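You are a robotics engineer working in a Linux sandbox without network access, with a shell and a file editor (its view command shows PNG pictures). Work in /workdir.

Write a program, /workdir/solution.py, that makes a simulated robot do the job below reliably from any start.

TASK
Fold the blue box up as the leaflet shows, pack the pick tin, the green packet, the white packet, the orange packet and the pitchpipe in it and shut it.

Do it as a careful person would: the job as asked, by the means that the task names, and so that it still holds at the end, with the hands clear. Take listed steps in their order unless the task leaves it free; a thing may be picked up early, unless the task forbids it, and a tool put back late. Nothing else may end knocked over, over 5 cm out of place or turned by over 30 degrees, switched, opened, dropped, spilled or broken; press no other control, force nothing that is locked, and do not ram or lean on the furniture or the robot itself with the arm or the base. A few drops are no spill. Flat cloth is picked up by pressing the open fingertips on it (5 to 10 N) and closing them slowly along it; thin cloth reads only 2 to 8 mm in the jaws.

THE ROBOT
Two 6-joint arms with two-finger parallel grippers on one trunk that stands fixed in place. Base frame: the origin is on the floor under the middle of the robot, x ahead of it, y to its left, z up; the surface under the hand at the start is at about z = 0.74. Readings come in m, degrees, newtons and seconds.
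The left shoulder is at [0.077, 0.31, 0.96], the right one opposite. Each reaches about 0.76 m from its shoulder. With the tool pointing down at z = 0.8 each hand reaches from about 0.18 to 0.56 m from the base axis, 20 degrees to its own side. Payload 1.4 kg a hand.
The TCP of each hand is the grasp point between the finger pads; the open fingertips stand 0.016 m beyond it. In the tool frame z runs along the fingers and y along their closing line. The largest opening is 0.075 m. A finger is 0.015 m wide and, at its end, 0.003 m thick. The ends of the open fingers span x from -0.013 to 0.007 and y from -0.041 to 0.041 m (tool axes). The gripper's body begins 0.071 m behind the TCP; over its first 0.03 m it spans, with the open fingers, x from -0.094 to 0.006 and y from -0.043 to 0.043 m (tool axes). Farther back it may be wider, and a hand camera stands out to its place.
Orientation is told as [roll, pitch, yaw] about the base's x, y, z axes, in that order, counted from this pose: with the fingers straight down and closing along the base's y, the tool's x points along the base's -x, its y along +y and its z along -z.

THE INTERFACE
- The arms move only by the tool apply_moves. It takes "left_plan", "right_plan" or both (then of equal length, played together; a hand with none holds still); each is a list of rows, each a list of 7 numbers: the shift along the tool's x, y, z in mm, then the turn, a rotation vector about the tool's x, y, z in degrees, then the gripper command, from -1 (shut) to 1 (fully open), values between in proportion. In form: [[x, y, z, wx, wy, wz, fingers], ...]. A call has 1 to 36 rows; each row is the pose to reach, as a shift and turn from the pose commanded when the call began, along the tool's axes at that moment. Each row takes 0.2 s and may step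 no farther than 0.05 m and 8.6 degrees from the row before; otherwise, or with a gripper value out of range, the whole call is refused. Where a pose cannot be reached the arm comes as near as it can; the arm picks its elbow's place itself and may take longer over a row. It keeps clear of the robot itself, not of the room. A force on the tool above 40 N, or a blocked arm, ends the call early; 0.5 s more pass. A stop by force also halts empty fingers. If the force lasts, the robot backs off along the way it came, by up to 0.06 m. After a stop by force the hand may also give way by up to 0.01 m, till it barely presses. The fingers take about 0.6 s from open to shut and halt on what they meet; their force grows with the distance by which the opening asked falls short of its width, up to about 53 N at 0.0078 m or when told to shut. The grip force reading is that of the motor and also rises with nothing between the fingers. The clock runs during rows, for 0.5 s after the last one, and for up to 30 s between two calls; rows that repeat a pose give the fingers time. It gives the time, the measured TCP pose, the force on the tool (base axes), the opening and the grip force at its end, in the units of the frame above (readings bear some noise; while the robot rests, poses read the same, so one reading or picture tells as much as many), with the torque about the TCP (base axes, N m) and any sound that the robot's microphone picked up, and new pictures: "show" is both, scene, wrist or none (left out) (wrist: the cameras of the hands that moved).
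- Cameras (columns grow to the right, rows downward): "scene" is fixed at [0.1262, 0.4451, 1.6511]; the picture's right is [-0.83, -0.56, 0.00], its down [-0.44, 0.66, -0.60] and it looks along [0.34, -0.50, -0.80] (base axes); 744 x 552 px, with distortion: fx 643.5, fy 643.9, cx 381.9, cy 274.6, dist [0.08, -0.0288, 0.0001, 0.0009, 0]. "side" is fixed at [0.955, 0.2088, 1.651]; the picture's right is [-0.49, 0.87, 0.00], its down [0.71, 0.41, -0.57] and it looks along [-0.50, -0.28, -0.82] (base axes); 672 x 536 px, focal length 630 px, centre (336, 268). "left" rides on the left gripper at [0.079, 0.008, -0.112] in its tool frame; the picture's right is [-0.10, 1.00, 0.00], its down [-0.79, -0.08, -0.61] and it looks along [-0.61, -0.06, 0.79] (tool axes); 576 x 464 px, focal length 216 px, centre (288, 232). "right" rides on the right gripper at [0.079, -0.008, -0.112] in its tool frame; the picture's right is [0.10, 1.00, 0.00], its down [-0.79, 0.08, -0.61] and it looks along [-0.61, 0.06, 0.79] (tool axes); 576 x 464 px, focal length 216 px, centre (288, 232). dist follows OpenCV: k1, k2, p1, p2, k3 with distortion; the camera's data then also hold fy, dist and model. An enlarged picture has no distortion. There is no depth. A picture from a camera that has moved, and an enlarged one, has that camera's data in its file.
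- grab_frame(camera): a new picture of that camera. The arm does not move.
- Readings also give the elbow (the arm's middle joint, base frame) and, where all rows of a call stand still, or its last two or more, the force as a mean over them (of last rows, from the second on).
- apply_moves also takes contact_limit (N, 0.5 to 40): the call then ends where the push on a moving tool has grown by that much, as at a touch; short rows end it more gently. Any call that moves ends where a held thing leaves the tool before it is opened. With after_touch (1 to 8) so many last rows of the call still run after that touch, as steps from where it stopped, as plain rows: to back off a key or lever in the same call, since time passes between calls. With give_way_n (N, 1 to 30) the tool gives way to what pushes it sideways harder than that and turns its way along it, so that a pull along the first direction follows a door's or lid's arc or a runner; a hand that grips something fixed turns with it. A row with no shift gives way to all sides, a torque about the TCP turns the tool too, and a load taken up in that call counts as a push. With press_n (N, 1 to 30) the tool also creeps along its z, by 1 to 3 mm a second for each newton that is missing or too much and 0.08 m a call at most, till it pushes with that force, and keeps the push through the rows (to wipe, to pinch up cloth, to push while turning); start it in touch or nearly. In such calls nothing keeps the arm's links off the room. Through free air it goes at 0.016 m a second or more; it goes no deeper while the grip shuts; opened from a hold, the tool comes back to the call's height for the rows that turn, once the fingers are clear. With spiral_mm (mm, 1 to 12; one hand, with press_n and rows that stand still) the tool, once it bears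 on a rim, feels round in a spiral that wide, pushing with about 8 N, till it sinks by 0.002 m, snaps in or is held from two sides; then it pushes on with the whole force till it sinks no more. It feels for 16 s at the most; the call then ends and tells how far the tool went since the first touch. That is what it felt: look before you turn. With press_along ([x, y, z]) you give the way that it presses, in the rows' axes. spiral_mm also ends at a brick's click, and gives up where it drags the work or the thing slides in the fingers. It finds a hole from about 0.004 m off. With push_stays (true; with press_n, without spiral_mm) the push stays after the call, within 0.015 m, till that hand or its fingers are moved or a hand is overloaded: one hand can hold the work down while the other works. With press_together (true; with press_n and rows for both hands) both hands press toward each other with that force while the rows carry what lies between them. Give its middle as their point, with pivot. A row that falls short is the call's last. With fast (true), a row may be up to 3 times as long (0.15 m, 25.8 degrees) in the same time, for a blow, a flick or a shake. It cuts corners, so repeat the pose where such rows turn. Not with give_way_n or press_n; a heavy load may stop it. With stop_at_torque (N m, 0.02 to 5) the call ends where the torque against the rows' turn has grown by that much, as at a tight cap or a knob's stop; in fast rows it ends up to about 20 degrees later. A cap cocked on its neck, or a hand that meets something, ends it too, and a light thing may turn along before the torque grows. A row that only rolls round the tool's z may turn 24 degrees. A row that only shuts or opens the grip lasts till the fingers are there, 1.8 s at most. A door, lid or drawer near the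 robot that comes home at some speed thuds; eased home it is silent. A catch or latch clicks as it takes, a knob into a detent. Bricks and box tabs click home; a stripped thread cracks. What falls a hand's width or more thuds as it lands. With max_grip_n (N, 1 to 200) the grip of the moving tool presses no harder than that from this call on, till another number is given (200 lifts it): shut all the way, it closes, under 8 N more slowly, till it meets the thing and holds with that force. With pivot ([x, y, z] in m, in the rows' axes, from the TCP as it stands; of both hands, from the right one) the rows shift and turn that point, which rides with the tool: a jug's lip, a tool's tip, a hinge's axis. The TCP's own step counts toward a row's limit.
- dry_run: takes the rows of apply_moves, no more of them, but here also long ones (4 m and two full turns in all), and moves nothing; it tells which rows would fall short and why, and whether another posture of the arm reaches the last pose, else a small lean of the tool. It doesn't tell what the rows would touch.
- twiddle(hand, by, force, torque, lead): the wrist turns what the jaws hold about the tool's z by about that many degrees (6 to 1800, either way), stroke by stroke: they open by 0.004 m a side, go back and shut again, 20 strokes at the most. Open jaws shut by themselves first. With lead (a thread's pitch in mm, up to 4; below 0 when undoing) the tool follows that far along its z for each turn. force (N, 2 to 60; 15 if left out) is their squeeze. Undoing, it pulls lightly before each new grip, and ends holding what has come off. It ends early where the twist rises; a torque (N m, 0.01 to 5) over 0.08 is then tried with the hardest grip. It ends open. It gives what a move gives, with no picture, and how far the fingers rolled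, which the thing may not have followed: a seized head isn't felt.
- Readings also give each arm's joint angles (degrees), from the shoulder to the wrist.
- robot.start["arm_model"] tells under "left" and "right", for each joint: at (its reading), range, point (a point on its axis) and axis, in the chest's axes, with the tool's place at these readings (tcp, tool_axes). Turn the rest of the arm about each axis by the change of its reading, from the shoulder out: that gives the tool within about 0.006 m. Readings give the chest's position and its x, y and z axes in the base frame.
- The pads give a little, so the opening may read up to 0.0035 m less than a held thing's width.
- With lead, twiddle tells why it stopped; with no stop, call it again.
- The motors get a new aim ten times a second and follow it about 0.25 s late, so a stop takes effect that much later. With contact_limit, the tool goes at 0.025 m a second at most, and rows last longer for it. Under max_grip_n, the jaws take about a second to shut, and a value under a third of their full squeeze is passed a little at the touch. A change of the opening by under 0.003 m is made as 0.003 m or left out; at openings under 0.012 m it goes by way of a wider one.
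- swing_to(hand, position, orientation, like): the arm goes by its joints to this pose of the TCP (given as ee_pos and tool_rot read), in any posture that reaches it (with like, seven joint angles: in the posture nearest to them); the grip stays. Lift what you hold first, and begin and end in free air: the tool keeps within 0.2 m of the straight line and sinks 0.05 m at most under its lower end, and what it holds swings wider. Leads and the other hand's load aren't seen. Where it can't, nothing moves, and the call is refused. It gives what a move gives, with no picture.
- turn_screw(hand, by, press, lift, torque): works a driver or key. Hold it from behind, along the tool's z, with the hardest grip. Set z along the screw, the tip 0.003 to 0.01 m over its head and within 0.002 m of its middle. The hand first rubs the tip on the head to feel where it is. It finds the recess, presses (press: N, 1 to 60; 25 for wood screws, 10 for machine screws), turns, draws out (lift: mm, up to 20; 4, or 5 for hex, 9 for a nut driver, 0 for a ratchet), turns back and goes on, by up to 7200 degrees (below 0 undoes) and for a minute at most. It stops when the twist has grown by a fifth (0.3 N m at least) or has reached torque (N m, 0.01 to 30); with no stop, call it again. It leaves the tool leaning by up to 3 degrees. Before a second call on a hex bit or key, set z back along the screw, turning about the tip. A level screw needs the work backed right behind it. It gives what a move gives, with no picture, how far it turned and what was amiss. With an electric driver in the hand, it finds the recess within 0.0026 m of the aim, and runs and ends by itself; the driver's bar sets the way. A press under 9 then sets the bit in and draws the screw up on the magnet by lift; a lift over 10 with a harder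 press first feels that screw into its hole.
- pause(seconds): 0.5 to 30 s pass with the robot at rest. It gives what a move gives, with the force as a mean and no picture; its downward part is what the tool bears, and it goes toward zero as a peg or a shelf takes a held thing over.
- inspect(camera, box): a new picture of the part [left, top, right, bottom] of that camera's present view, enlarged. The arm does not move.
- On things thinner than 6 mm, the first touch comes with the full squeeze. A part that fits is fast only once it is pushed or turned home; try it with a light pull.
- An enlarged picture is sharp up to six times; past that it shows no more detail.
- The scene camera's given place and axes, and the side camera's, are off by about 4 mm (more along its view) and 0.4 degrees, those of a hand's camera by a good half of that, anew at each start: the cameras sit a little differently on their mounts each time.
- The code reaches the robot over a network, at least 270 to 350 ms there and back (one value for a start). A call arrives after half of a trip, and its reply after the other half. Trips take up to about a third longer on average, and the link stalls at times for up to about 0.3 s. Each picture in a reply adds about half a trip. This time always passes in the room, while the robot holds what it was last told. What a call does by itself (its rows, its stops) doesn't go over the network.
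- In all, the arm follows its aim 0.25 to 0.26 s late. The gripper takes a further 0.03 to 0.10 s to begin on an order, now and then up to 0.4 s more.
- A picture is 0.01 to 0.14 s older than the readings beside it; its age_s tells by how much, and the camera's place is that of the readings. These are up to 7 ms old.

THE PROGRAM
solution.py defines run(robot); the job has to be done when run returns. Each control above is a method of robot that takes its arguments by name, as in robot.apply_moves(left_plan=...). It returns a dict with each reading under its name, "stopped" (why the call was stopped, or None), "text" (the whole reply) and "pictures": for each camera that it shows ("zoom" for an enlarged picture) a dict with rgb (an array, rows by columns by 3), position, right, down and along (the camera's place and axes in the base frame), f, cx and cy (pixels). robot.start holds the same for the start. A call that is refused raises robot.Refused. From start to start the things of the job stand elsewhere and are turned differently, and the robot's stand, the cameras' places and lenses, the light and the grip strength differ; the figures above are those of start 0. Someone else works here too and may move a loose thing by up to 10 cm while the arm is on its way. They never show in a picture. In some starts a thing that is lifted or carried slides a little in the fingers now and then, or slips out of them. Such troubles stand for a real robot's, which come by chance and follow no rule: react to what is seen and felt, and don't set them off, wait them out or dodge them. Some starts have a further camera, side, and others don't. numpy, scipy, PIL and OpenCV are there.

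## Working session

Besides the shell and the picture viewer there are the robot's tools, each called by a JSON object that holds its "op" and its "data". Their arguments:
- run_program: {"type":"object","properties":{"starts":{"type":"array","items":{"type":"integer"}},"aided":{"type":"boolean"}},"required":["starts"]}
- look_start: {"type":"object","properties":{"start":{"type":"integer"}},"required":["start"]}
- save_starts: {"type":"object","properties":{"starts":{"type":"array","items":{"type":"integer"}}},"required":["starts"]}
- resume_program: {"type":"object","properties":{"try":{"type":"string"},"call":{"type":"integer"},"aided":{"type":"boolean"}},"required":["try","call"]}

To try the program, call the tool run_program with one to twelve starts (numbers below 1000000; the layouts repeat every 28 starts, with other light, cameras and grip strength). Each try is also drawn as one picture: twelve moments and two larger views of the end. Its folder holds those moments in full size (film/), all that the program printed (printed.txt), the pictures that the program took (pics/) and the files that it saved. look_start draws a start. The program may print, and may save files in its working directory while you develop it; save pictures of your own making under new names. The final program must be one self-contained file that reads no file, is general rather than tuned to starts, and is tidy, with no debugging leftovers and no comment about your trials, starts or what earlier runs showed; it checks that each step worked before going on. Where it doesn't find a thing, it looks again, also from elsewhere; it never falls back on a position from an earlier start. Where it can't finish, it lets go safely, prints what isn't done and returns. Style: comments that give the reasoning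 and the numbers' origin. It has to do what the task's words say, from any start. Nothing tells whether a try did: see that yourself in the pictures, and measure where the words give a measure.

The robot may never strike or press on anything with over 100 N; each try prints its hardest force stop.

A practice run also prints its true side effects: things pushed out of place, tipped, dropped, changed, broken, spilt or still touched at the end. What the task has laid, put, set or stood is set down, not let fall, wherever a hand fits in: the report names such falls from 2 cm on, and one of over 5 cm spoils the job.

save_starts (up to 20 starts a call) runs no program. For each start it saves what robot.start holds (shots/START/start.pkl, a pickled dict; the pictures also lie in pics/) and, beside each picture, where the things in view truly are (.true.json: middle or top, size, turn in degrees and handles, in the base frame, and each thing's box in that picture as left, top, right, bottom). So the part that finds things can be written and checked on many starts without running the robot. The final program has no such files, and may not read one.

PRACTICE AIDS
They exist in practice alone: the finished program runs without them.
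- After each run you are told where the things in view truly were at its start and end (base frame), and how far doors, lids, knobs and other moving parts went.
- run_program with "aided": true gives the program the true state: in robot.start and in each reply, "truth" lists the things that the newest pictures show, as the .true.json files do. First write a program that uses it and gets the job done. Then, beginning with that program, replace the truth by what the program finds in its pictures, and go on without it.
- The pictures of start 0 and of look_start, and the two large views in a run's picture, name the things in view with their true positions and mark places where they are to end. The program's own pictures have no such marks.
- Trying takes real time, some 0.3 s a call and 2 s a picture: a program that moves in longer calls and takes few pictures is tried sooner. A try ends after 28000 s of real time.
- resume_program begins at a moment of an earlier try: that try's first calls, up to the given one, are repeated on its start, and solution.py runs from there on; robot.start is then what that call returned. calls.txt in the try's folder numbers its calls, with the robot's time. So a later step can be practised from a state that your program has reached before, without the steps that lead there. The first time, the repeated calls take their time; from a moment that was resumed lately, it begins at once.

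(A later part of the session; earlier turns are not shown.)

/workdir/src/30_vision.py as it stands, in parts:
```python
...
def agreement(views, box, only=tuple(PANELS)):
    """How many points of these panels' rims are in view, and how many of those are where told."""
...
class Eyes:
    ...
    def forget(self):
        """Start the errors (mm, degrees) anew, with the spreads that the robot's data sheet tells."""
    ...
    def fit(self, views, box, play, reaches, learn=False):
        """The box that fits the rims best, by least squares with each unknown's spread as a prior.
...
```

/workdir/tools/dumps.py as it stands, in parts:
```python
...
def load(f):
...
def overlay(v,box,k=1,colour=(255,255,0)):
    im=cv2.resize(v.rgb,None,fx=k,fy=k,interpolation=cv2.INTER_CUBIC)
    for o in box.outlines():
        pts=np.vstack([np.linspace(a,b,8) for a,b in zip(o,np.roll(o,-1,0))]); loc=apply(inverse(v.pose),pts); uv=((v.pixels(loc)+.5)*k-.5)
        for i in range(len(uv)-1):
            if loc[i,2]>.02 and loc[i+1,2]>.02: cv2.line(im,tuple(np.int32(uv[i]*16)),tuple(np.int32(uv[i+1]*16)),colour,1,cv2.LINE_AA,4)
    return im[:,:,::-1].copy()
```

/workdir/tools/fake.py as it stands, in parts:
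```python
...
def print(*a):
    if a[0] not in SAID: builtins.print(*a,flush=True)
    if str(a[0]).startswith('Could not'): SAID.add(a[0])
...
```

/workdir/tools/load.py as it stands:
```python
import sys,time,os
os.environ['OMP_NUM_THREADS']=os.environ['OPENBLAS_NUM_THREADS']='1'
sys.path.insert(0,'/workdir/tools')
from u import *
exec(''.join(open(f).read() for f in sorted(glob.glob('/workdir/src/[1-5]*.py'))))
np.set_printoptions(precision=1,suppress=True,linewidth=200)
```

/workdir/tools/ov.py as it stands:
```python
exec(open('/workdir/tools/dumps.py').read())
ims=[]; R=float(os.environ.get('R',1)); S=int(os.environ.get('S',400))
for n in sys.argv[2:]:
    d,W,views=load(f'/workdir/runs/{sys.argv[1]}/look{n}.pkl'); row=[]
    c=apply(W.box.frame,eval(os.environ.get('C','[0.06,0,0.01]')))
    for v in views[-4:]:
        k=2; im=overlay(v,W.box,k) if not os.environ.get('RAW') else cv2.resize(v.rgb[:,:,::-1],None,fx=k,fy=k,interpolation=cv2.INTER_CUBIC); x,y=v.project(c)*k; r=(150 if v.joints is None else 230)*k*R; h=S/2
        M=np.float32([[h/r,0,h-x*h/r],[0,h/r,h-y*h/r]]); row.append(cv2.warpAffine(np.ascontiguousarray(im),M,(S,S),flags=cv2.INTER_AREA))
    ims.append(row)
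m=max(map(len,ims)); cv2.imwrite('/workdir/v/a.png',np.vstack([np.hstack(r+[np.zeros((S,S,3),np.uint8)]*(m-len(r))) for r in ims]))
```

```bash
cd /workdir; cat src/30_vision.py; cat tools/dumps.py
```

```text
# --------------------------------------------------------------------------- pictures

# Hues as (log(red / green), log(blue / green)), counted from that of the table's wood in the same
# picture, which takes out each camera's cast. They are medians over many pictures.
WOOD = (0.14, -0.29)
HUES = {'wood': (0, 0), 'planks': (0.13, 0.19), 'grey': (-0.125, 0.26), 'blue': (-0.53, 0.65),
        'red': (0.75, 0.17), 'green': (-0.58, -0.19), 'orange': (0.48, -0.57)}
GREYS = ('grey', 'white', 'black')
COLOURS = [*HUES, 'white', 'black']


class View:
    """A picture with its camera. `pose` has the picture's right, down and along as its axes."""

    def __init__(self, picture, camera):
        self.camera = camera
        axes = np.array([picture['right'], picture['down'], picture['along']]).T
        self.pose = pose(picture['position'], Rotation.from_matrix(axes).as_matrix())
        self.seat, self.joints = self.pose, None  # for a hand's camera: on the tool, and the arm's
        self.focal = np.array([picture['f'], picture.get('fy', picture['f'])])
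        # The given centre counts from the picture's corner, array indices from a pixel's middle.
        self.centre = np.array([picture['cx'], picture['cy']]) - 0.5
        self.dist = np.array(picture.get('dist', np.zeros(5)), float)

        smooth = cv2.GaussianBlur(np.asarray(picture['rgb'], np.float32), (0, 0), 0.7)
        logs = np.log(smooth + 4)
        hue, light = logs[..., [0, 2]] - logs[..., [1]], logs[..., 1]
        woody = np.all(np.abs(hue - WOOD) < (0.13, 0.14), -1) & (light > 3.5)
        enough = woody.mean() > 0.01
        hue -= np.median(hue[woody], 0) if enough else WOOD
        wood = np.median(light[woody]) if enough else 4.9
        light = light - wood
        # In parts of the wood's brightness: the card has 0.3 to 0.45 in the light, 0.15 in shade.
        self.blueness = (smooth[..., 2] - smooth[..., 0]) / math.exp(wood)
        self.label = np.uint8(np.argmin([((hue - h) ** 2).sum(-1) for h in np.float32(list(HUES.values()))], 0))
        grey = self.label == COLOURS.index('grey')
        self.label[grey & (light > -0.25)] = COLOURS.index('white')
        self.label[grey & (light < -0.35)] = COLOURS.index('black')
        # The arms are grey, black and white; thin grey lines are only blue and wood blurred.
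        square = np.ones((5, 5), np.uint8)
        self.hidden = cv2.dilate(cv2.morphologyEx(np.uint8(grey) * 255, cv2.MORPH_OPEN, square), square)

    def shows(self, *colours):
        """1 where the picture has one of these colours, else 0."""
        return np.float32([name in colours for name in COLOURS])[self.label]

    def pixels(self, local):
        """Pixels of points given in the camera's own frame."""
        xy = local[..., :2] / np.maximum(local[..., 2:], 1e-3)
        if self.dist.any():
            k1, k2, p1, p2, k3 = self.dist
            x, y = xy[..., 0], xy[..., 1]
            r = np.minimum(x * x + y * y, 1.5)
            s = 1 + r * (k1 + r * (k2 + r * k3))
            xy = np.stack([x * s + 2 * p1 * x * y + p2 * (r + 2 * x * x),
                           y * s + p1 * (r + 2 * y * y) + 2 * p2 * x * y], -1)
        return xy * self.focal + self.centre

    def project(self, points):
        return self.pixels(apply(inverse(self.pose), points))

    def rays(self, pixels):
        """Directions, in the camera's own frame, of the rays through these pixels."""
        xy = (pixels - self.centre) / self.focal
        ones = np.ones(xy.shape[:-1] + (1,))
        for _ in range(4 if self.dist.any() else 0):
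            xy = xy + (pixels - self.pixels(np.concatenate([xy, ones], -1))) / self.focal
        return np.concatenate([xy, ones], -1)

    def shadow(self, points, level):
        """Where these points seem to lie on a level."""
        eye = self.pose[:3, 3]
        return eye + (points - eye) * (eye[2] - level) / np.maximum(eye[2] - points[:, 2:], 0.01)

    def within(self, pixels, margin):
        size = np.array(self.label.shape[::-1])
        return np.all((pixels > margin) & (pixels < size - 1 - margin), -1)


def sample(image, pixels):
    """Interpolated values at an array of pixels (rows x columns x 2); 0 outside the picture."""
    pixels = np.clip(pixels, -1e4, 1e4).astype(np.float32)
    return cv2.remap(image, pixels[..., 0], pixels[..., 1], cv2.INTER_LINEAR)


# --------------------------------------------------------------------------- seen from above

class Plan:
    """A square grid on a level, in which pictures and outlines are compared as seen from above."""

    def __init__(self, middle, half, cell, level=TABLE):
        self.middle, self.cell, self.half = np.array(middle[:2]), cell, round(half / cell)
        self.level = level

    def points(self):
        steps = np.arange(-self.half, self.half + 1) * self.cell
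        x, y = np.meshgrid(steps + self.middle[0], steps + self.middle[1])
        return np.stack([x, y, np.full_like(x, self.level)], -1)

    def picture(self, view, image):
        return sample(image, view.project(self.points))

    def draw(self, outlines):
        canvas = np.zeros((2 * self.half + 1,) * 2, np.uint8)
        for outline in outlines:
            corners = ((outline[:, :2] - self.middle) / self.cell + self.half) * 16
            cv2.fillPoly(canvas, [np.round(corners).astype(np.int32)], 255, cv2.LINE_AA, 4)
        return canvas.astype(np.float32) / 255

    def mean(self, within, without=()):
        """Weights that give a picture's mean within some outlines, but not within others."""
        area = np.maximum(self.draw(within) - self.draw(without), 0)
        return area / area.sum()


def match(views, image, stencil, size, middle, span, cell, yaws, level=TABLE):
    """The frame, within `span` of `middle`, at which a shape of this size fits the views best.

    Also gives its score in each view. The scores are cubed before they are summed, so that
    views in which something stands in the way count for little."""
    small, shifts = Plan(middle, size, cell, level), Plan(middle, span, cell, level)
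    large = Plan(middle, (small.half + shifts.half) * cell, cell, level)
    maps = [(view, large.picture(view, image(view))) for view in views]
    best = -1.0, 0.0, on_table(*middle[:2])
    for yaw in yaws:
        frame = on_table(*middle[:2], yaw)
        scores = np.array([cv2.matchTemplate(seen, stencil(small, view, frame), cv2.TM_CCORR)
                           for view, seen in maps])
        total = (np.maximum(scores, 0) ** 3).sum(0)
        at = np.unravel_index(total.argmax(), total.shape)
        if total[at] > best[0]:
            best = total[at], scores[:, at[0], at[1]], on_table(*shifts.points[at][:2], yaw)
    return best[2], best[1]


def find_table(views):
    """The frame at the table's front right corner: wood within its two edges, none outside."""
    def stencil(plan, view, frame):
        def bands(near, far):
            return [apply(frame, rectangle(near, far, near, 0.62)),
                    apply(frame, rectangle(near, 0.48, near, far))]
        return plan.mean(bands(0, 0.04)) - plan.mean(bands(-0.04, 0.04), bands(0, 0.04))

    def image(view):  # the blank may overhang the edge, so blue tells nothing
        return view.shows('wood') + 0.5 * view.shows('blue')

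    frame, _ = match(views, image, stencil, 0.66, (0.45, -0.35), 0.4, 0.01, range(-60, 61, 3))
    yaws = heading(frame) + np.arange(-3, 3.1, 0.5)
    return match(views, image, stencil, 0.66, frame[:3, 3], 0.03, 0.003, yaws)[0]


def find_box(views, box, span, turn):
    """The box, folded as it is, moved to where its outline covers most blue and least else."""
    def stencil(plan, view, frame):
        return plan.mean([view.shadow(o, TABLE) for o in Box(frame, box.angles).outlines()])

    def image(view):  # an arm may hide part of it, so grey tells nothing
        return 2 * view.shows('blue') + view.shows(*GREYS) - 1

    yaws = heading(box.frame) + np.arange(-turn, turn + 0.1, 3)
    frame, _ = match(views, image, stencil, 0.33, box.frame[:3, 3], span, 0.006, yaws)
    yaws = heading(frame) + np.arange(-3, 3.1, 1)
    return Box(match(views, image, stencil, 0.33, frame[:3, 3], 0.015, 0.003, yaws)[0], box.angles)


def fit_thing(views, thing, middle, span, yaws):
    """The frame, at the height of `middle`, at which a thing's top has its colour and what is
    around it has not; and its score in each view. Its sides may be in the shade and don't count."""
    base, top = middle[2], middle[2] + (thing.size[2] - thing.bevel) * MM

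    def stencil(plan, view, frame):
        def outline(margin, *heights):
            foot = apply(frame, thing.footprint(margin))[:, :2]
            corners = np.vstack([np.insert(foot, 2, z, axis=1) for z in heights])
            return [cv2.convexHull(np.float32(view.shadow(corners, top)[:, :2]))[:, 0]]
        return plan.mean(outline(0, top)) - plan.mean(outline(6, base, top), outline(0, base, top))

    def image(view):  # the print is grey, or blurs into other hues, so it is closed over
        square = np.ones((5, 5) if view.joints is None else (9, 9))
        return np.maximum(view.shows(*GREYS), cv2.morphologyEx(view.shows(thing.colour), cv2.MORPH_CLOSE, square))

    frame, scores = match(views, image, stencil, 0.07, middle, span, 0.002, [0] if thing.round else yaws, top)
    frame[2, 3] = base
    return frame, scores


def find_thing(views, thing, middle, span, ground, close, least):
    """A thing's frame, or None. `ground` tells the height at which it would lie at some points (nan
    where it can't). It has to score `least`: with `close`, only the hands' cameras measure it."""
    spot, plan = Plan(middle, 0.055, 0.004), Plan(middle, span + 0.055, 0.004, TABLE + 0.012)
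    ring = np.linalg.norm(spot.points[..., :2] - spot.middle, axis=-1)
    core, around = ring < 0.015, (ring > 0.038) & (ring < 0.052)
    weights = np.float32(core / core.sum() - around / around.sum())
    scores = np.array([cv2.filter2D(plan.picture(view, view.shows(thing.colour)), -1, weights)
                       for view in views])
    heights = ground(plan.points)
    possible = np.isfinite(heights) & (np.abs(plan.points[..., :2] - plan.middle).max(-1) <= span)
    total = (np.maximum(scores - 0.15, 0) ** 2).sum(0) * possible
    found = []
    for _ in range(5 if span > 0.2 else 3):
        at = np.unravel_index(total.argmax(), total.shape)
        if total[at] < 0.05:
            break
        ranked = [views[i] for i in np.argsort(-scores[:, at[0], at[1]])]
        best = [view for view in ranked if view.joints is not None or not close][:4]
        frame, fits = fit_thing(best, thing, [*plan.points[at][:2], heights[at]], 0.02, range(0, 180, 6))
        if fits.max() > least:
            found.append((fits.max() ** 3 * total[at], frame))
        total[np.linalg.norm(plan.points - plan.points[at], axis=-1) < 0.04] = 0
    return max(found, key=lambda pair: pair[0])[1] if found else None


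# --------------------------------------------------------------------------- the box's rims

def first_hit(to_camera, rays):
    """The index of the panel whose face each ray meets first (-1: none)."""
    depth, index = np.full(len(rays), np.inf), np.full(len(rays), -1)
    for i, (name, t) in enumerate(to_camera.items()):
        eye, d, outline = inverse(t)[:3, 3], rays @ t[:3, :3], PANELS[name].outline
        along = ((CARD * MM if eye[2] > 0 else 0.0) - eye[2]) / (d[:, 2] + 1e-12)
        xy = eye[:2] + along[:, None] * d[:, :2]
        hit = (along > 0) & (along < depth) & np.all((xy > outline.min(0)) & (xy < outline.max(0)), 1)
        if hit.any():
            hit[hit] = inside(outline, xy[hit])
        if name == 'floor':
            hit &= ~(inside(SLOTS[0], xy) | inside(SLOTS[1], xy))
        depth[hit], index[hit] = along[hit], i
    return index


def visible_rims(view, poses, only):
    """The points of some panels' rims at which the picture should turn from blue to something else.

    Gives each one's panel, its place in the camera's frame, its pixel and the outward direction."""
    to_camera = {name: inverse(view.pose) @ t for name, t in poses.items()}
    parts = []
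    for name in only:
        t, (rim, outward, cut) = to_camera[name], RIMS[name]
        up = np.array([0, 0, math.copysign(CARD / 2 * MM, inverse(t)[2, 3])])
        local = apply(t, rim + up)
        at = view.pixels(local)
        tangent = outward[:, [1, 0, 2]] * [1, -1, 0]
        normal = unit((view.pixels(apply(t, rim + up + MM * tangent)) - at)[:, ::-1] * [1, -1] + 1e-9)
        out = ((view.pixels(apply(t, rim + up + MM * outward)) - at) * normal).sum(1)
        normal *= np.sign(out)[:, None]
        # A cut edge is brown: where it is 2 px wide it shows even in front of another panel.
        brown = cut & (((view.pixels(apply(t, rim - up)) - at) * normal).sum(1) > 2)
        keep = view.within(at, 4) & (local[:, 2] > 0.03) & (np.abs(out) > 0.12)
        index = np.full(len(rim), list(PANELS).index(name))
        parts.append([part[keep] for part in (index, local, at, normal, brown)])
    index, local, at, normal, brown = map(np.concatenate, zip(*parts))
    rays = view.rays(np.vstack([at + step * normal for step in (-1.2, 2, 4)]))
    own, near, far = first_hit(to_camera, rays).reshape(3, -1)
    keep = (own == index) & (brown | ((near < 0) & (far < 0)))
    return index[keep], local[keep], at[keep], normal[keep]


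def find_rims(view, pixels, normals, reach):
    """How far along each normal the blue ends (px), whether it does so within reach, and whether
    the place is in view at all."""
    if not len(pixels):
        return np.zeros(0), np.zeros(0, bool), np.zeros(0, bool)
    steps = np.arange(-reach - 2.5, reach + 2.51, 0.5)
    line = pixels[:, None] + steps[None, :, None] * normals[:, None]
    blue, hidden = sample(view.blueness, line), sample(view.hidden, line)
    offsets, before = steps[4:-4], blue[:, :-8]
    fall = blue[:, 2:-6] - blue[:, 6:-2]
    clear = np.maximum(hidden[:, 4:-4], hidden[:, 8:]) < 25
    good = (before > 0.09) & (fall > 0.35 * before) & clear
    good[:, 1:-1] &= (fall[:, 1:-1] >= fall[:, :-2]) & (fall[:, 1:-1] >= fall[:, 2:])
    good[:, [0, -1]] = False
    best = np.argmin(np.where(good, np.abs(offsets), 1e9), 1).clip(1, len(offsets) - 2)
    rows = np.arange(len(pixels))
    a, b, c = (fall[rows, best + k] for k in (-1, 0, 1))
    peak = np.clip(0.25 * (a - c) / np.minimum(a - 2 * b + c, -1e-6), -0.25, 0.25)
    return offsets[best] + peak, good[rows, best], clear[:, len(offsets) // 2]


def agreement(views, box, only=tuple(PANELS)):
    """How many points of these panels' rims are in view, and how many of those are where told."""
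    poses, in_view, met = box.poses(), 0, 0
    for view in views:
        _, _, pixels, normals = visible_rims(view, poses, only)
        _, found, clear = find_rims(view, pixels, normals, 1.5 if view.joints is None else 3)
        in_view, met = in_view + (found | clear).sum(), met + found.sum()
    return in_view, met


def creased(box, name, angle):
    """The box with one crease folded. The wall's top is too narrow to see, and goes with the inner wall."""
    return box.folded({name: angle, **({'top': 0.82 * angle} if name == 'inner' else {})})


def open_cells(view, box, moving):
    """Rays that pass the box 8 mm apart, beside those of its panels that are not `moving`, and for
    each whether it meets blue (1) or wood (-1)."""
    middle = apply(inverse(view.pose) @ box.frame, [0.05, 0, 0.03])
    spacing = max(3, round(0.008 * view.focal[0] / np.linalg.norm(middle)))
    votes = (view.shows('blue') - view.shows('wood'))[::spacing, ::spacing]
    rays = view.rays(spacing * np.argwhere(votes)[:, ::-1].astype(float))
    near = np.linalg.norm(np.cross(unit(rays), middle), axis=1) < 0.28
    rays, votes = rays[near], votes[votes != 0][near]
    free = first_hit({n: inverse(view.pose) @ t for n, t in box.poses().items() if n not in moving}, rays) < 0
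    return rays[free], votes[free]


def seek_creases(views, box, ranges):
    """Find one crease after the other within its range, by the rims and by the blue that its panels
    cover. Gives the merit of the result, the share of those rims that it explains, and the box."""
    def merit(box, panels):
        (in_view, met), poses = agreement(views, box, panels), box.poses()
        covered = sum(votes[first_hit({n: inverse(view.pose) @ poses[n] for n in moving}, rays) >= 0].sum()
                      for view, (rays, votes) in zip(views, cells))
        return met - 0.4 * in_view + covered, met / max(in_view, 1)

    moving = [n for n in PANELS if any(n in carried_by(name) for name in ranges)]
    cells = [open_cells(view, box, moving) for view in views]
    for name, (low, high) in ranges.items():
        # Steps that move the panel's far end by about 3 mm.
        far = max(np.abs((PANELS[n].outline - PANELS[name].point[:2]) @ PANELS[name].axis[[1, 0]]).max()
                  for n in carried_by(name))
        angles = np.arange(low, high + 0.1, max(1.5, 0.17 / far))
        merits = [merit(creased(box, name, angle), carried_by(name))[0] for angle in angles]
        box = creased(box, name, angles[np.argmax(merits - 0.1 * np.abs(angles - box.angles.get(name, 0)))])
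    return *merit(box, moving), box


class Eyes:
    """Takes pictures, and fits the box to them, and with it the errors of cameras and joints."""

    def __init__(self, robot, hands):
        self.robot, self.hands = robot, hands
        self.fixed = [name for name in ('side', 'scene') if name in robot.start['pictures']]
        self.forget()

    def forget(self):
        """Start the errors (mm, degrees) anew, with the spreads that the robot's data sheet tells."""
        spreads = {name: (4, 4, 7, 0.5, 0.5, 0.5) for name in self.fixed}
        for hand in HANDS:
            spreads.update({hand: (2.5, 2.5, 4.5, 0.25, 0.25, 0.25), (hand, 'joints'): (2.5,) * 6})
        self.errors = {key: np.zeros(6) for key in spreads}
        self.covariance = np.diag(np.ravel(list(spreads.values())) ** 2)
        self.hands.offset = {hand: self.errors[hand, 'joints'] for hand in HANDS}

    def learn(self, change, covariance):
        for error, more in zip(self.errors.values(), change.reshape(-1, 6)):
            error += more
        # The arms sag differently in each posture, so their offsets never count as quite known.
        drift = [0.1 if isinstance(key, tuple) else 0 for key in self.errors]
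        self.covariance = covariance + np.diag(np.repeat(drift, 6) ** 2)

    def feel(self, hand, height):
        """Learn from shut fingers that rest at a known height. Pictures alone hardly tell a camera
        that sits too high on its hand from a hand that is too high."""
        tool, points, axes = self.hands.links(hand)
        tip = min(apply(tool @ TIP, rectangle(-6, 6, -2.5, 2.5) * MM), key=lambda corner: corner[2])
        rise = np.radians(np.cross(axes, tip - points)[:, 2]) / MM
        row = np.ravel([rise * (key == (hand, 'joints')) for key in self.errors])
        gain = self.covariance @ row / (row @ self.covariance @ row + 0.5)
        self.learn(gain * (height - tip[2]) / MM, self.covariance - np.outer(gain, row @ self.covariance))

    def views(self, hands):
        return [self.view(camera) for camera in (*self.fixed, *hands)]

    def view(self, camera):
        view = View(self.robot.grab_frame(camera=camera)['pictures'][camera], camera)
        if camera in HANDS:
            view.seat = inverse(read_pose(self.hands.reply, camera)) @ view.pose
            view.joints = self.hands.joints(camera)
        self.place(view)
        return view

    def place(self, view, mount=0.0, offset=0.0):
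        """Give a view its true pose. Returns its arm's joint axes as (points, directions)."""
        mount = self.errors[view.camera] + mount
        view.pose = view.seat @ pose(mount[:3] * MM, rot_vec(mount[3:]))
        if view.joints is None:
            return None
        q = view.joints + self.hands.offset[view.camera] + offset
        tool, *axes = self.hands.chain[view.camera].forward(q)
        view.pose = tool @ view.pose
        return axes

    def fit(self, views, box, play, reaches, learn=False):
        """The box that fits the rims best, by least squares with each unknown's spread as a prior.

        The unknowns, in mm and degrees: the box's place, its creases (`play` gives their spreads),
        a small error of each view's own and, to `learn` them, the cameras' mounts and the joints'
        offsets. The rims are sought anew for each of the `reaches` (mm)."""
        spread = {'box': [30, 30, 10], 'creases': [play.get(name, 1e-3) for name in PANELS]}
        for i, view in enumerate(views):
            spread[i] = np.repeat((0.4, 0.03) if view.joints is None else (0.8, 0.25), 3)
        prior = np.diag(np.concatenate(list(spread.values())) ** -2.0)
        own = len(prior)
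        if learn:
            prior = block_diag(prior, np.linalg.inv(self.covariance))
            spread.update(self.errors)
        ends = np.cumsum([0] + [len(s) for s in spread.values()])
        column = {key: slice(a, b) for key, a, b in zip(spread, ends, ends[1:])}
        x, information = np.zeros(len(prior)), prior
        hangs = np.array([[n in carried_by(crease) for crease in PANELS] for n in PANELS])

        def value(key):
            return x[column[key]] if key in column else 0.0

        def moved():
            dx, dy, turn = value('box')
            angles = {n: box.angles.get(n, 0.0) + d for n, d in zip(PANELS, value('creases'))}
            return Box(box.frame @ pose((dx * MM, dy * MM, 0), rot_z(turn)), angles)

        for reach in reaches:
            now, rows, misses, scales = moved(), [], [], []
            poses = now.poses()
            creases = ([apply(t, PANELS[n].point) for n, t in poses.items()],
                       [t[:3, :3] @ PANELS[n].axis for n, t in poses.items()])
            for i, view in enumerate(views):
                arm = self.place(view, value(i) + value(view.camera), value((view.camera, 'joints')))
                index, local, pixels, normals = visible_rims(view, poses, PANELS)
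                if len(index) < 10:
                    continue
                span = max(2, round(reach * MM * view.focal[0] / np.median(local[:, 2])))
                miss, found, _ = find_rims(view, pixels, normals, span)
                # How far a rim's image moves along its normal for each m that its point moves.
                across = normals * view.focal / local[:, 2:]
                pull = np.c_[across, -(across * local[:, :2]).sum(1) / local[:, 2]] @ view.pose[:3, :3].T
                moment = np.cross(apply(view.pose, local), pull)

                def by_turns(points, axes):
                    return np.radians(moment @ np.transpose(axes) + pull @ np.cross(points, axes).T)

                def by_motion(t):
                    return np.c_[pull @ t[:3, :3] * MM, by_turns([t[:3, 3]] * 3, t[:3, :3].T)]

                jac = np.zeros((len(index), len(x)))
                jac[:, column['box']] = by_motion(now.frame)[:, [0, 1, 5]]
                jac[:, column['creases']] = by_turns(*creases) * hangs[index]
                jac[:, column[i]] = -by_motion(view.pose)
                if learn:
                    jac[:, column[view.camera]] = jac[:, column[i]]
                    if arm:
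                        jac[:, column[view.camera, 'joints']] = -by_turns(*arm)
                rows.append(jac[found])
                misses.append(miss[found])
                scales.append(np.full(found.sum(), 0.3 + span / 4))
            if not rows:
                break
            jac, miss, scale = map(np.concatenate, (rows, misses, scales))
            step = np.zeros(len(x))
            for _ in range(4):
                # Neighbouring points share their errors, so each counts as if 2 px were its noise.
                weight = 0.25 / (1 + ((miss - jac @ step) / scale) ** 2)
                information = (jac.T * weight) @ jac + prior
                step = np.linalg.solve(information, jac.T @ (weight * miss) - prior @ x)
            x += step
        if learn:
            self.learn(x[own:], np.linalg.inv(information)[own:, own:])
        for i, view in enumerate(views):
            self.place(view, value(i))
        return moved()

    def track(self, views, box, ranges):
        """The box after small moves, and with the creases in `ranges` anywhere within those."""
        play = {name: 4 for name in PANELS if abs(box.angles.get(name, 0)) > 3}
        box = self.fit(views, box, play, (10, 5))
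        if ranges:
            found = [seek_creases(views, box, ranges)]
            if found[0][1] < 0.7:  # the first search took the last crease to be where it should
                name, (low, high) = list(ranges.items())[-1]
                found += [seek_creases(views, creased(box, name, a), ranges) for a in np.arange(low, high, 15)]
            box = max(found, key=lambda result: result[0])[2]
        return self.fit(views, box, {**play, **dict.fromkeys(ranges, 8)}, (5, 3, 2))
exec(open('/workdir/tools/load.py').read().replace('[1-5]','[1-6]'))
class Stub:
    def __init__(s,d):
        s.start={**d['pics'][0][1],**d['model']}; s.start['pictures']={c:0 for c in d['mount']}
def load(f):
    d=pickle.load(open(f,'rb')); R=Stub(d); W=Job(R); views=[]
    for k in W.eyes.errors: W.eyes.errors[k]+=d['offset'][k[0]] if isinstance(k,tuple) else d['mount'][k]
    if 'cov' in d: W.eyes.covariance=d['cov']
    for c,r in d['pics']:
        p=dict(r['pictures'][c]); p['rgb']=cv2.imdecode(p['rgb'],1); W.hands.reply=r
        R.grab_frame=lambda camera:{'pictures':{c:p}}
        v=W.eyes.view(c); v.rgb=p['rgb']; views.append(v)
    W.box=Box(*d['result']); W.table=d.get('table')
    return d,W,views
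def overlay(v,box,k=1,colour=(255,255,0)):
    im=cv2.resize(v.rgb,None,fx=k,fy=k,interpolation=cv2.INTER_CUBIC)
    for o in box.outlines():
        pts=np.vstack([np.linspace(a,b,8) for a,b in zip(o,np.roll(o,-1,0))]); loc=apply(inverse(v.pose),pts); uv=((v.pixels(loc)+.5)*k-.5)
        for i in range(len(uv)-1):
            if loc[i,2]>.02 and loc[i+1,2]>.02: cv2.line(im,tuple(np.int32(uv[i]*16)),tuple(np.int32(uv[i+1]*16)),colour,1,cv2.LINE_AA,4)
    return im[:,:,::-1].copy()
```

```bash
cd /workdir; ls runs/097_start103/*.pkl; cat > /tmp/s.py <<'E'
exec(open('/workdir/tools/dumps.py').read())
import glob
for f in sorted(glob.glob('/workdir/runs/097_start103/look*.pkl')):
    d,W,views=load(f); views=views[-16:]
    W.eyes.forget()
    W.box=W.eyes.fit(views,W.box,{}, (25, 18, 12, 8, 5, 3, 2), learn=True)
    print(f[-11:],[(v.camera[:2],*map(int,agreement([v],W.box))) for v in views])
ims=[cv2.resize(overlay(v,W.box,1),(400,320)) for v in views]
while len(ims)<16: ims.append(ims[-1]*0)
cv2.imwrite('/workdir/v/a.png',np.vstack([np.hstack(ims[i:i+4]) for i in range(0,16,4)]))
E
python3 /tmp/s.py
```

```text
runs/097_start103/look026.pkl
runs/097_start103/look053.pkl
runs/097_start103/look081.pkl
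look026.pkl [('si', 262, 138), ('sc', 298, 297), ('le', 217, 211), ('ri', 187, 185), ('le', 193, 192), ('ri', 289, 283), ('le', 331, 306), ('ri', 349, 277), ('le', 214, 197), ('ri', 210, 207), ('le', 269, 257), ('ri', 315, 304), ('le', 278, 249), ('ri', 206, 206), ('si', 274, 150), ('sc', 214, 214)]
look053.pkl [('si', 264, 138), ('sc', 298, 296), ('le', 220, 215), ('ri', 184, 183), ('le', 189, 189), ('ri', 284, 283), ('le', 330, 311), ('ri', 335, 276), ('le', 216, 201), ('ri', 207, 202), ('le', 273, 263), ('ri', 324, 315), ('le', 269, 247), ('ri', 215, 215), ('si', 274, 149), ('sc', 216, 215)]
look081.pkl [('si', 264, 139), ('sc', 298, 297), ('le', 218, 214), ('ri', 185, 181), ('le', 191, 190), ('ri', 284, 282), ('le', 333, 313), ('ri', 341, 274), ('le', 213, 198), ('ri', 208, 203), ('le', 273, 261), ('ri', 324, 316), ('le', 275, 245), ('ri', 208, 208), ('si', 275, 151), ('sc', 215, 214)]
```

View /workdir/v/a.png

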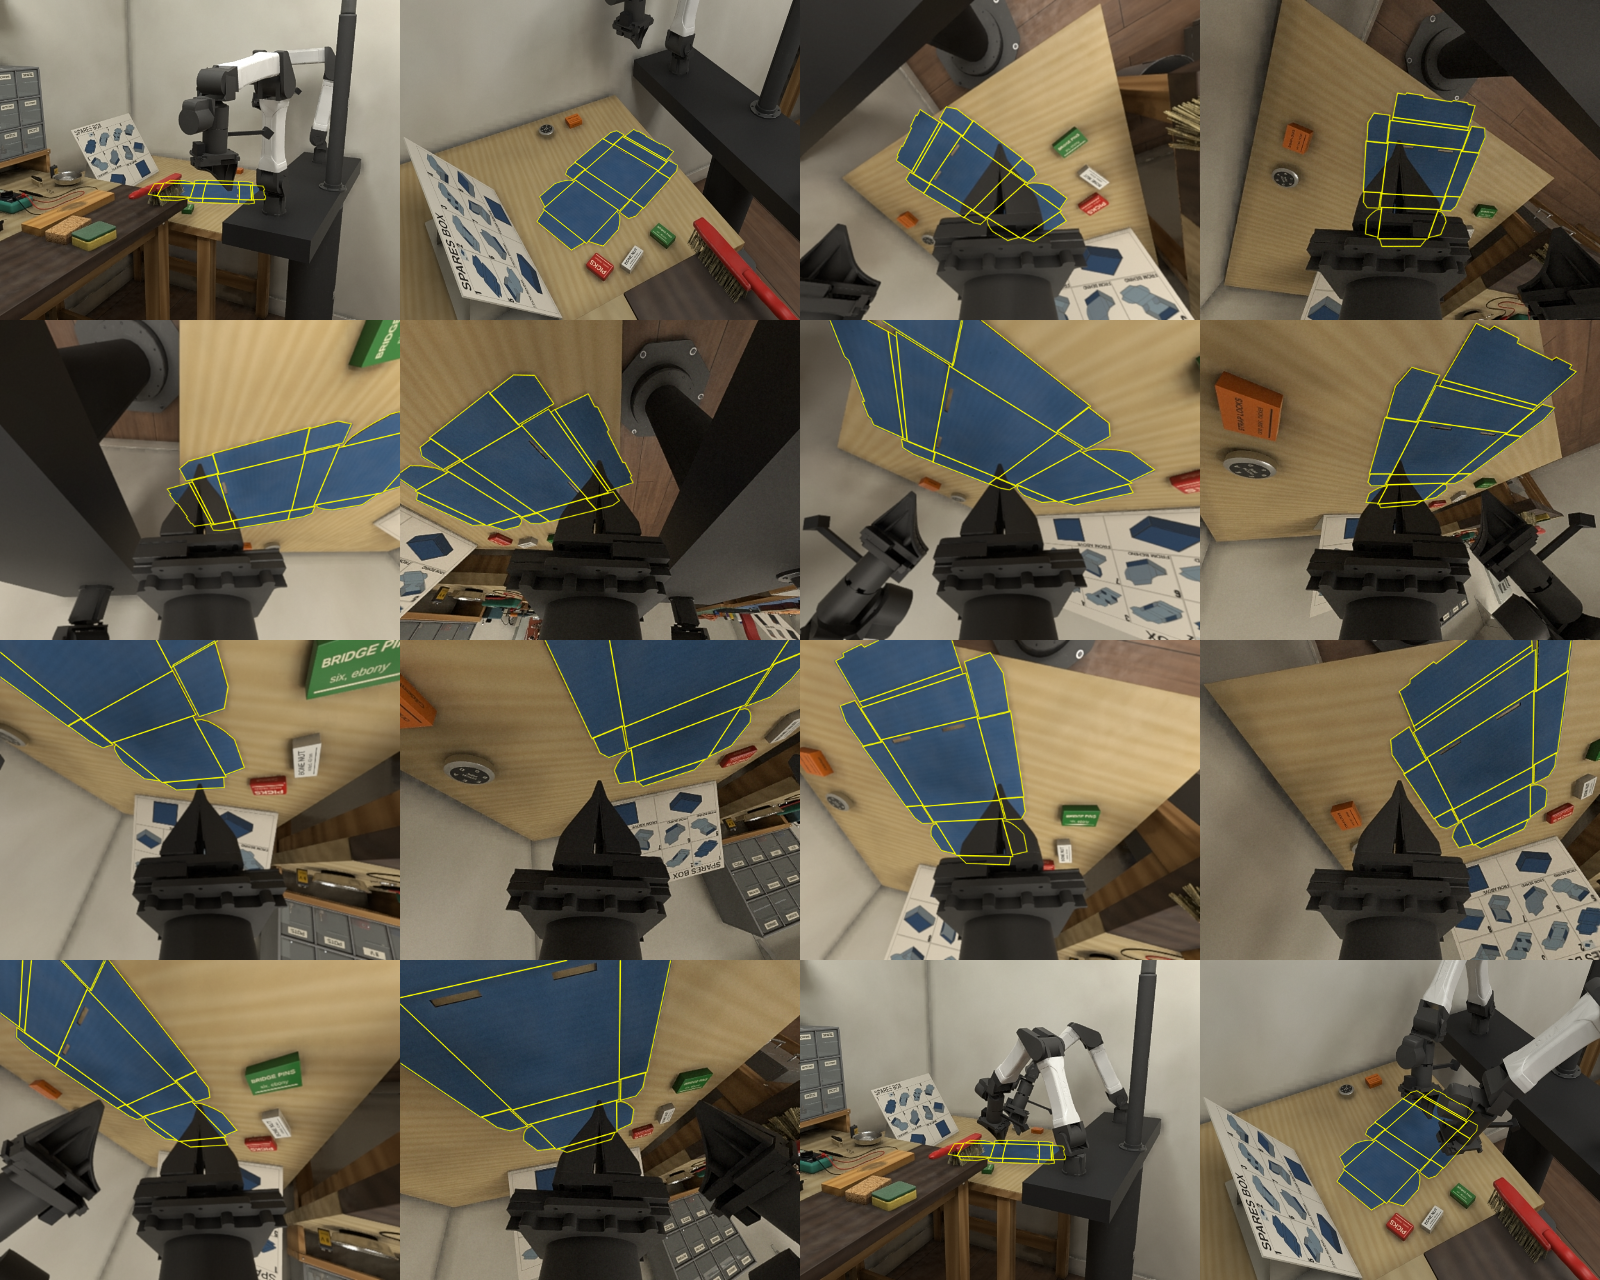

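```bash
cd /workdir; tail -8 runs/097_start86/log.txt | cut -c1-200; ls runs/097_start86/look4*.pkl | tail -3; f=$(ls runs/097_start86/look4*.pkl | tail -1); n=$(basename $f .pkl); S=400 python3 tools/ov.py 097_start86 ${n#look}
```

```text
421 rise:1028 l(48,-1,114)w75F(4,-2,1) box(-22,6,1)8/0 lid:50 flap:57 back:67 
424 until:1174 box(-23,6,1)8/0 lid:43 
428 until:1174 box(-23,6,1)8/0 
431 LOOK until:1174 8p 69.5s FAILED e(-23,6)7.8 s(-3,-11)3 inner:95(88) back:88(67) lid:92(43) flap:88(57) lfe:98(90)
>> NOT DONE shut: the box is not to be seen as it should be
432 let_go:1160 box(-23,6,1)8/0 
433 let_go:1160 box(-23,6,1)8/0 
434 rise:1028 box(-23,6,1)8/0 
runs/097_start86/look409.pkl
runs/097_start86/look417.pkl
runs/097_start86/look431.pkl
```

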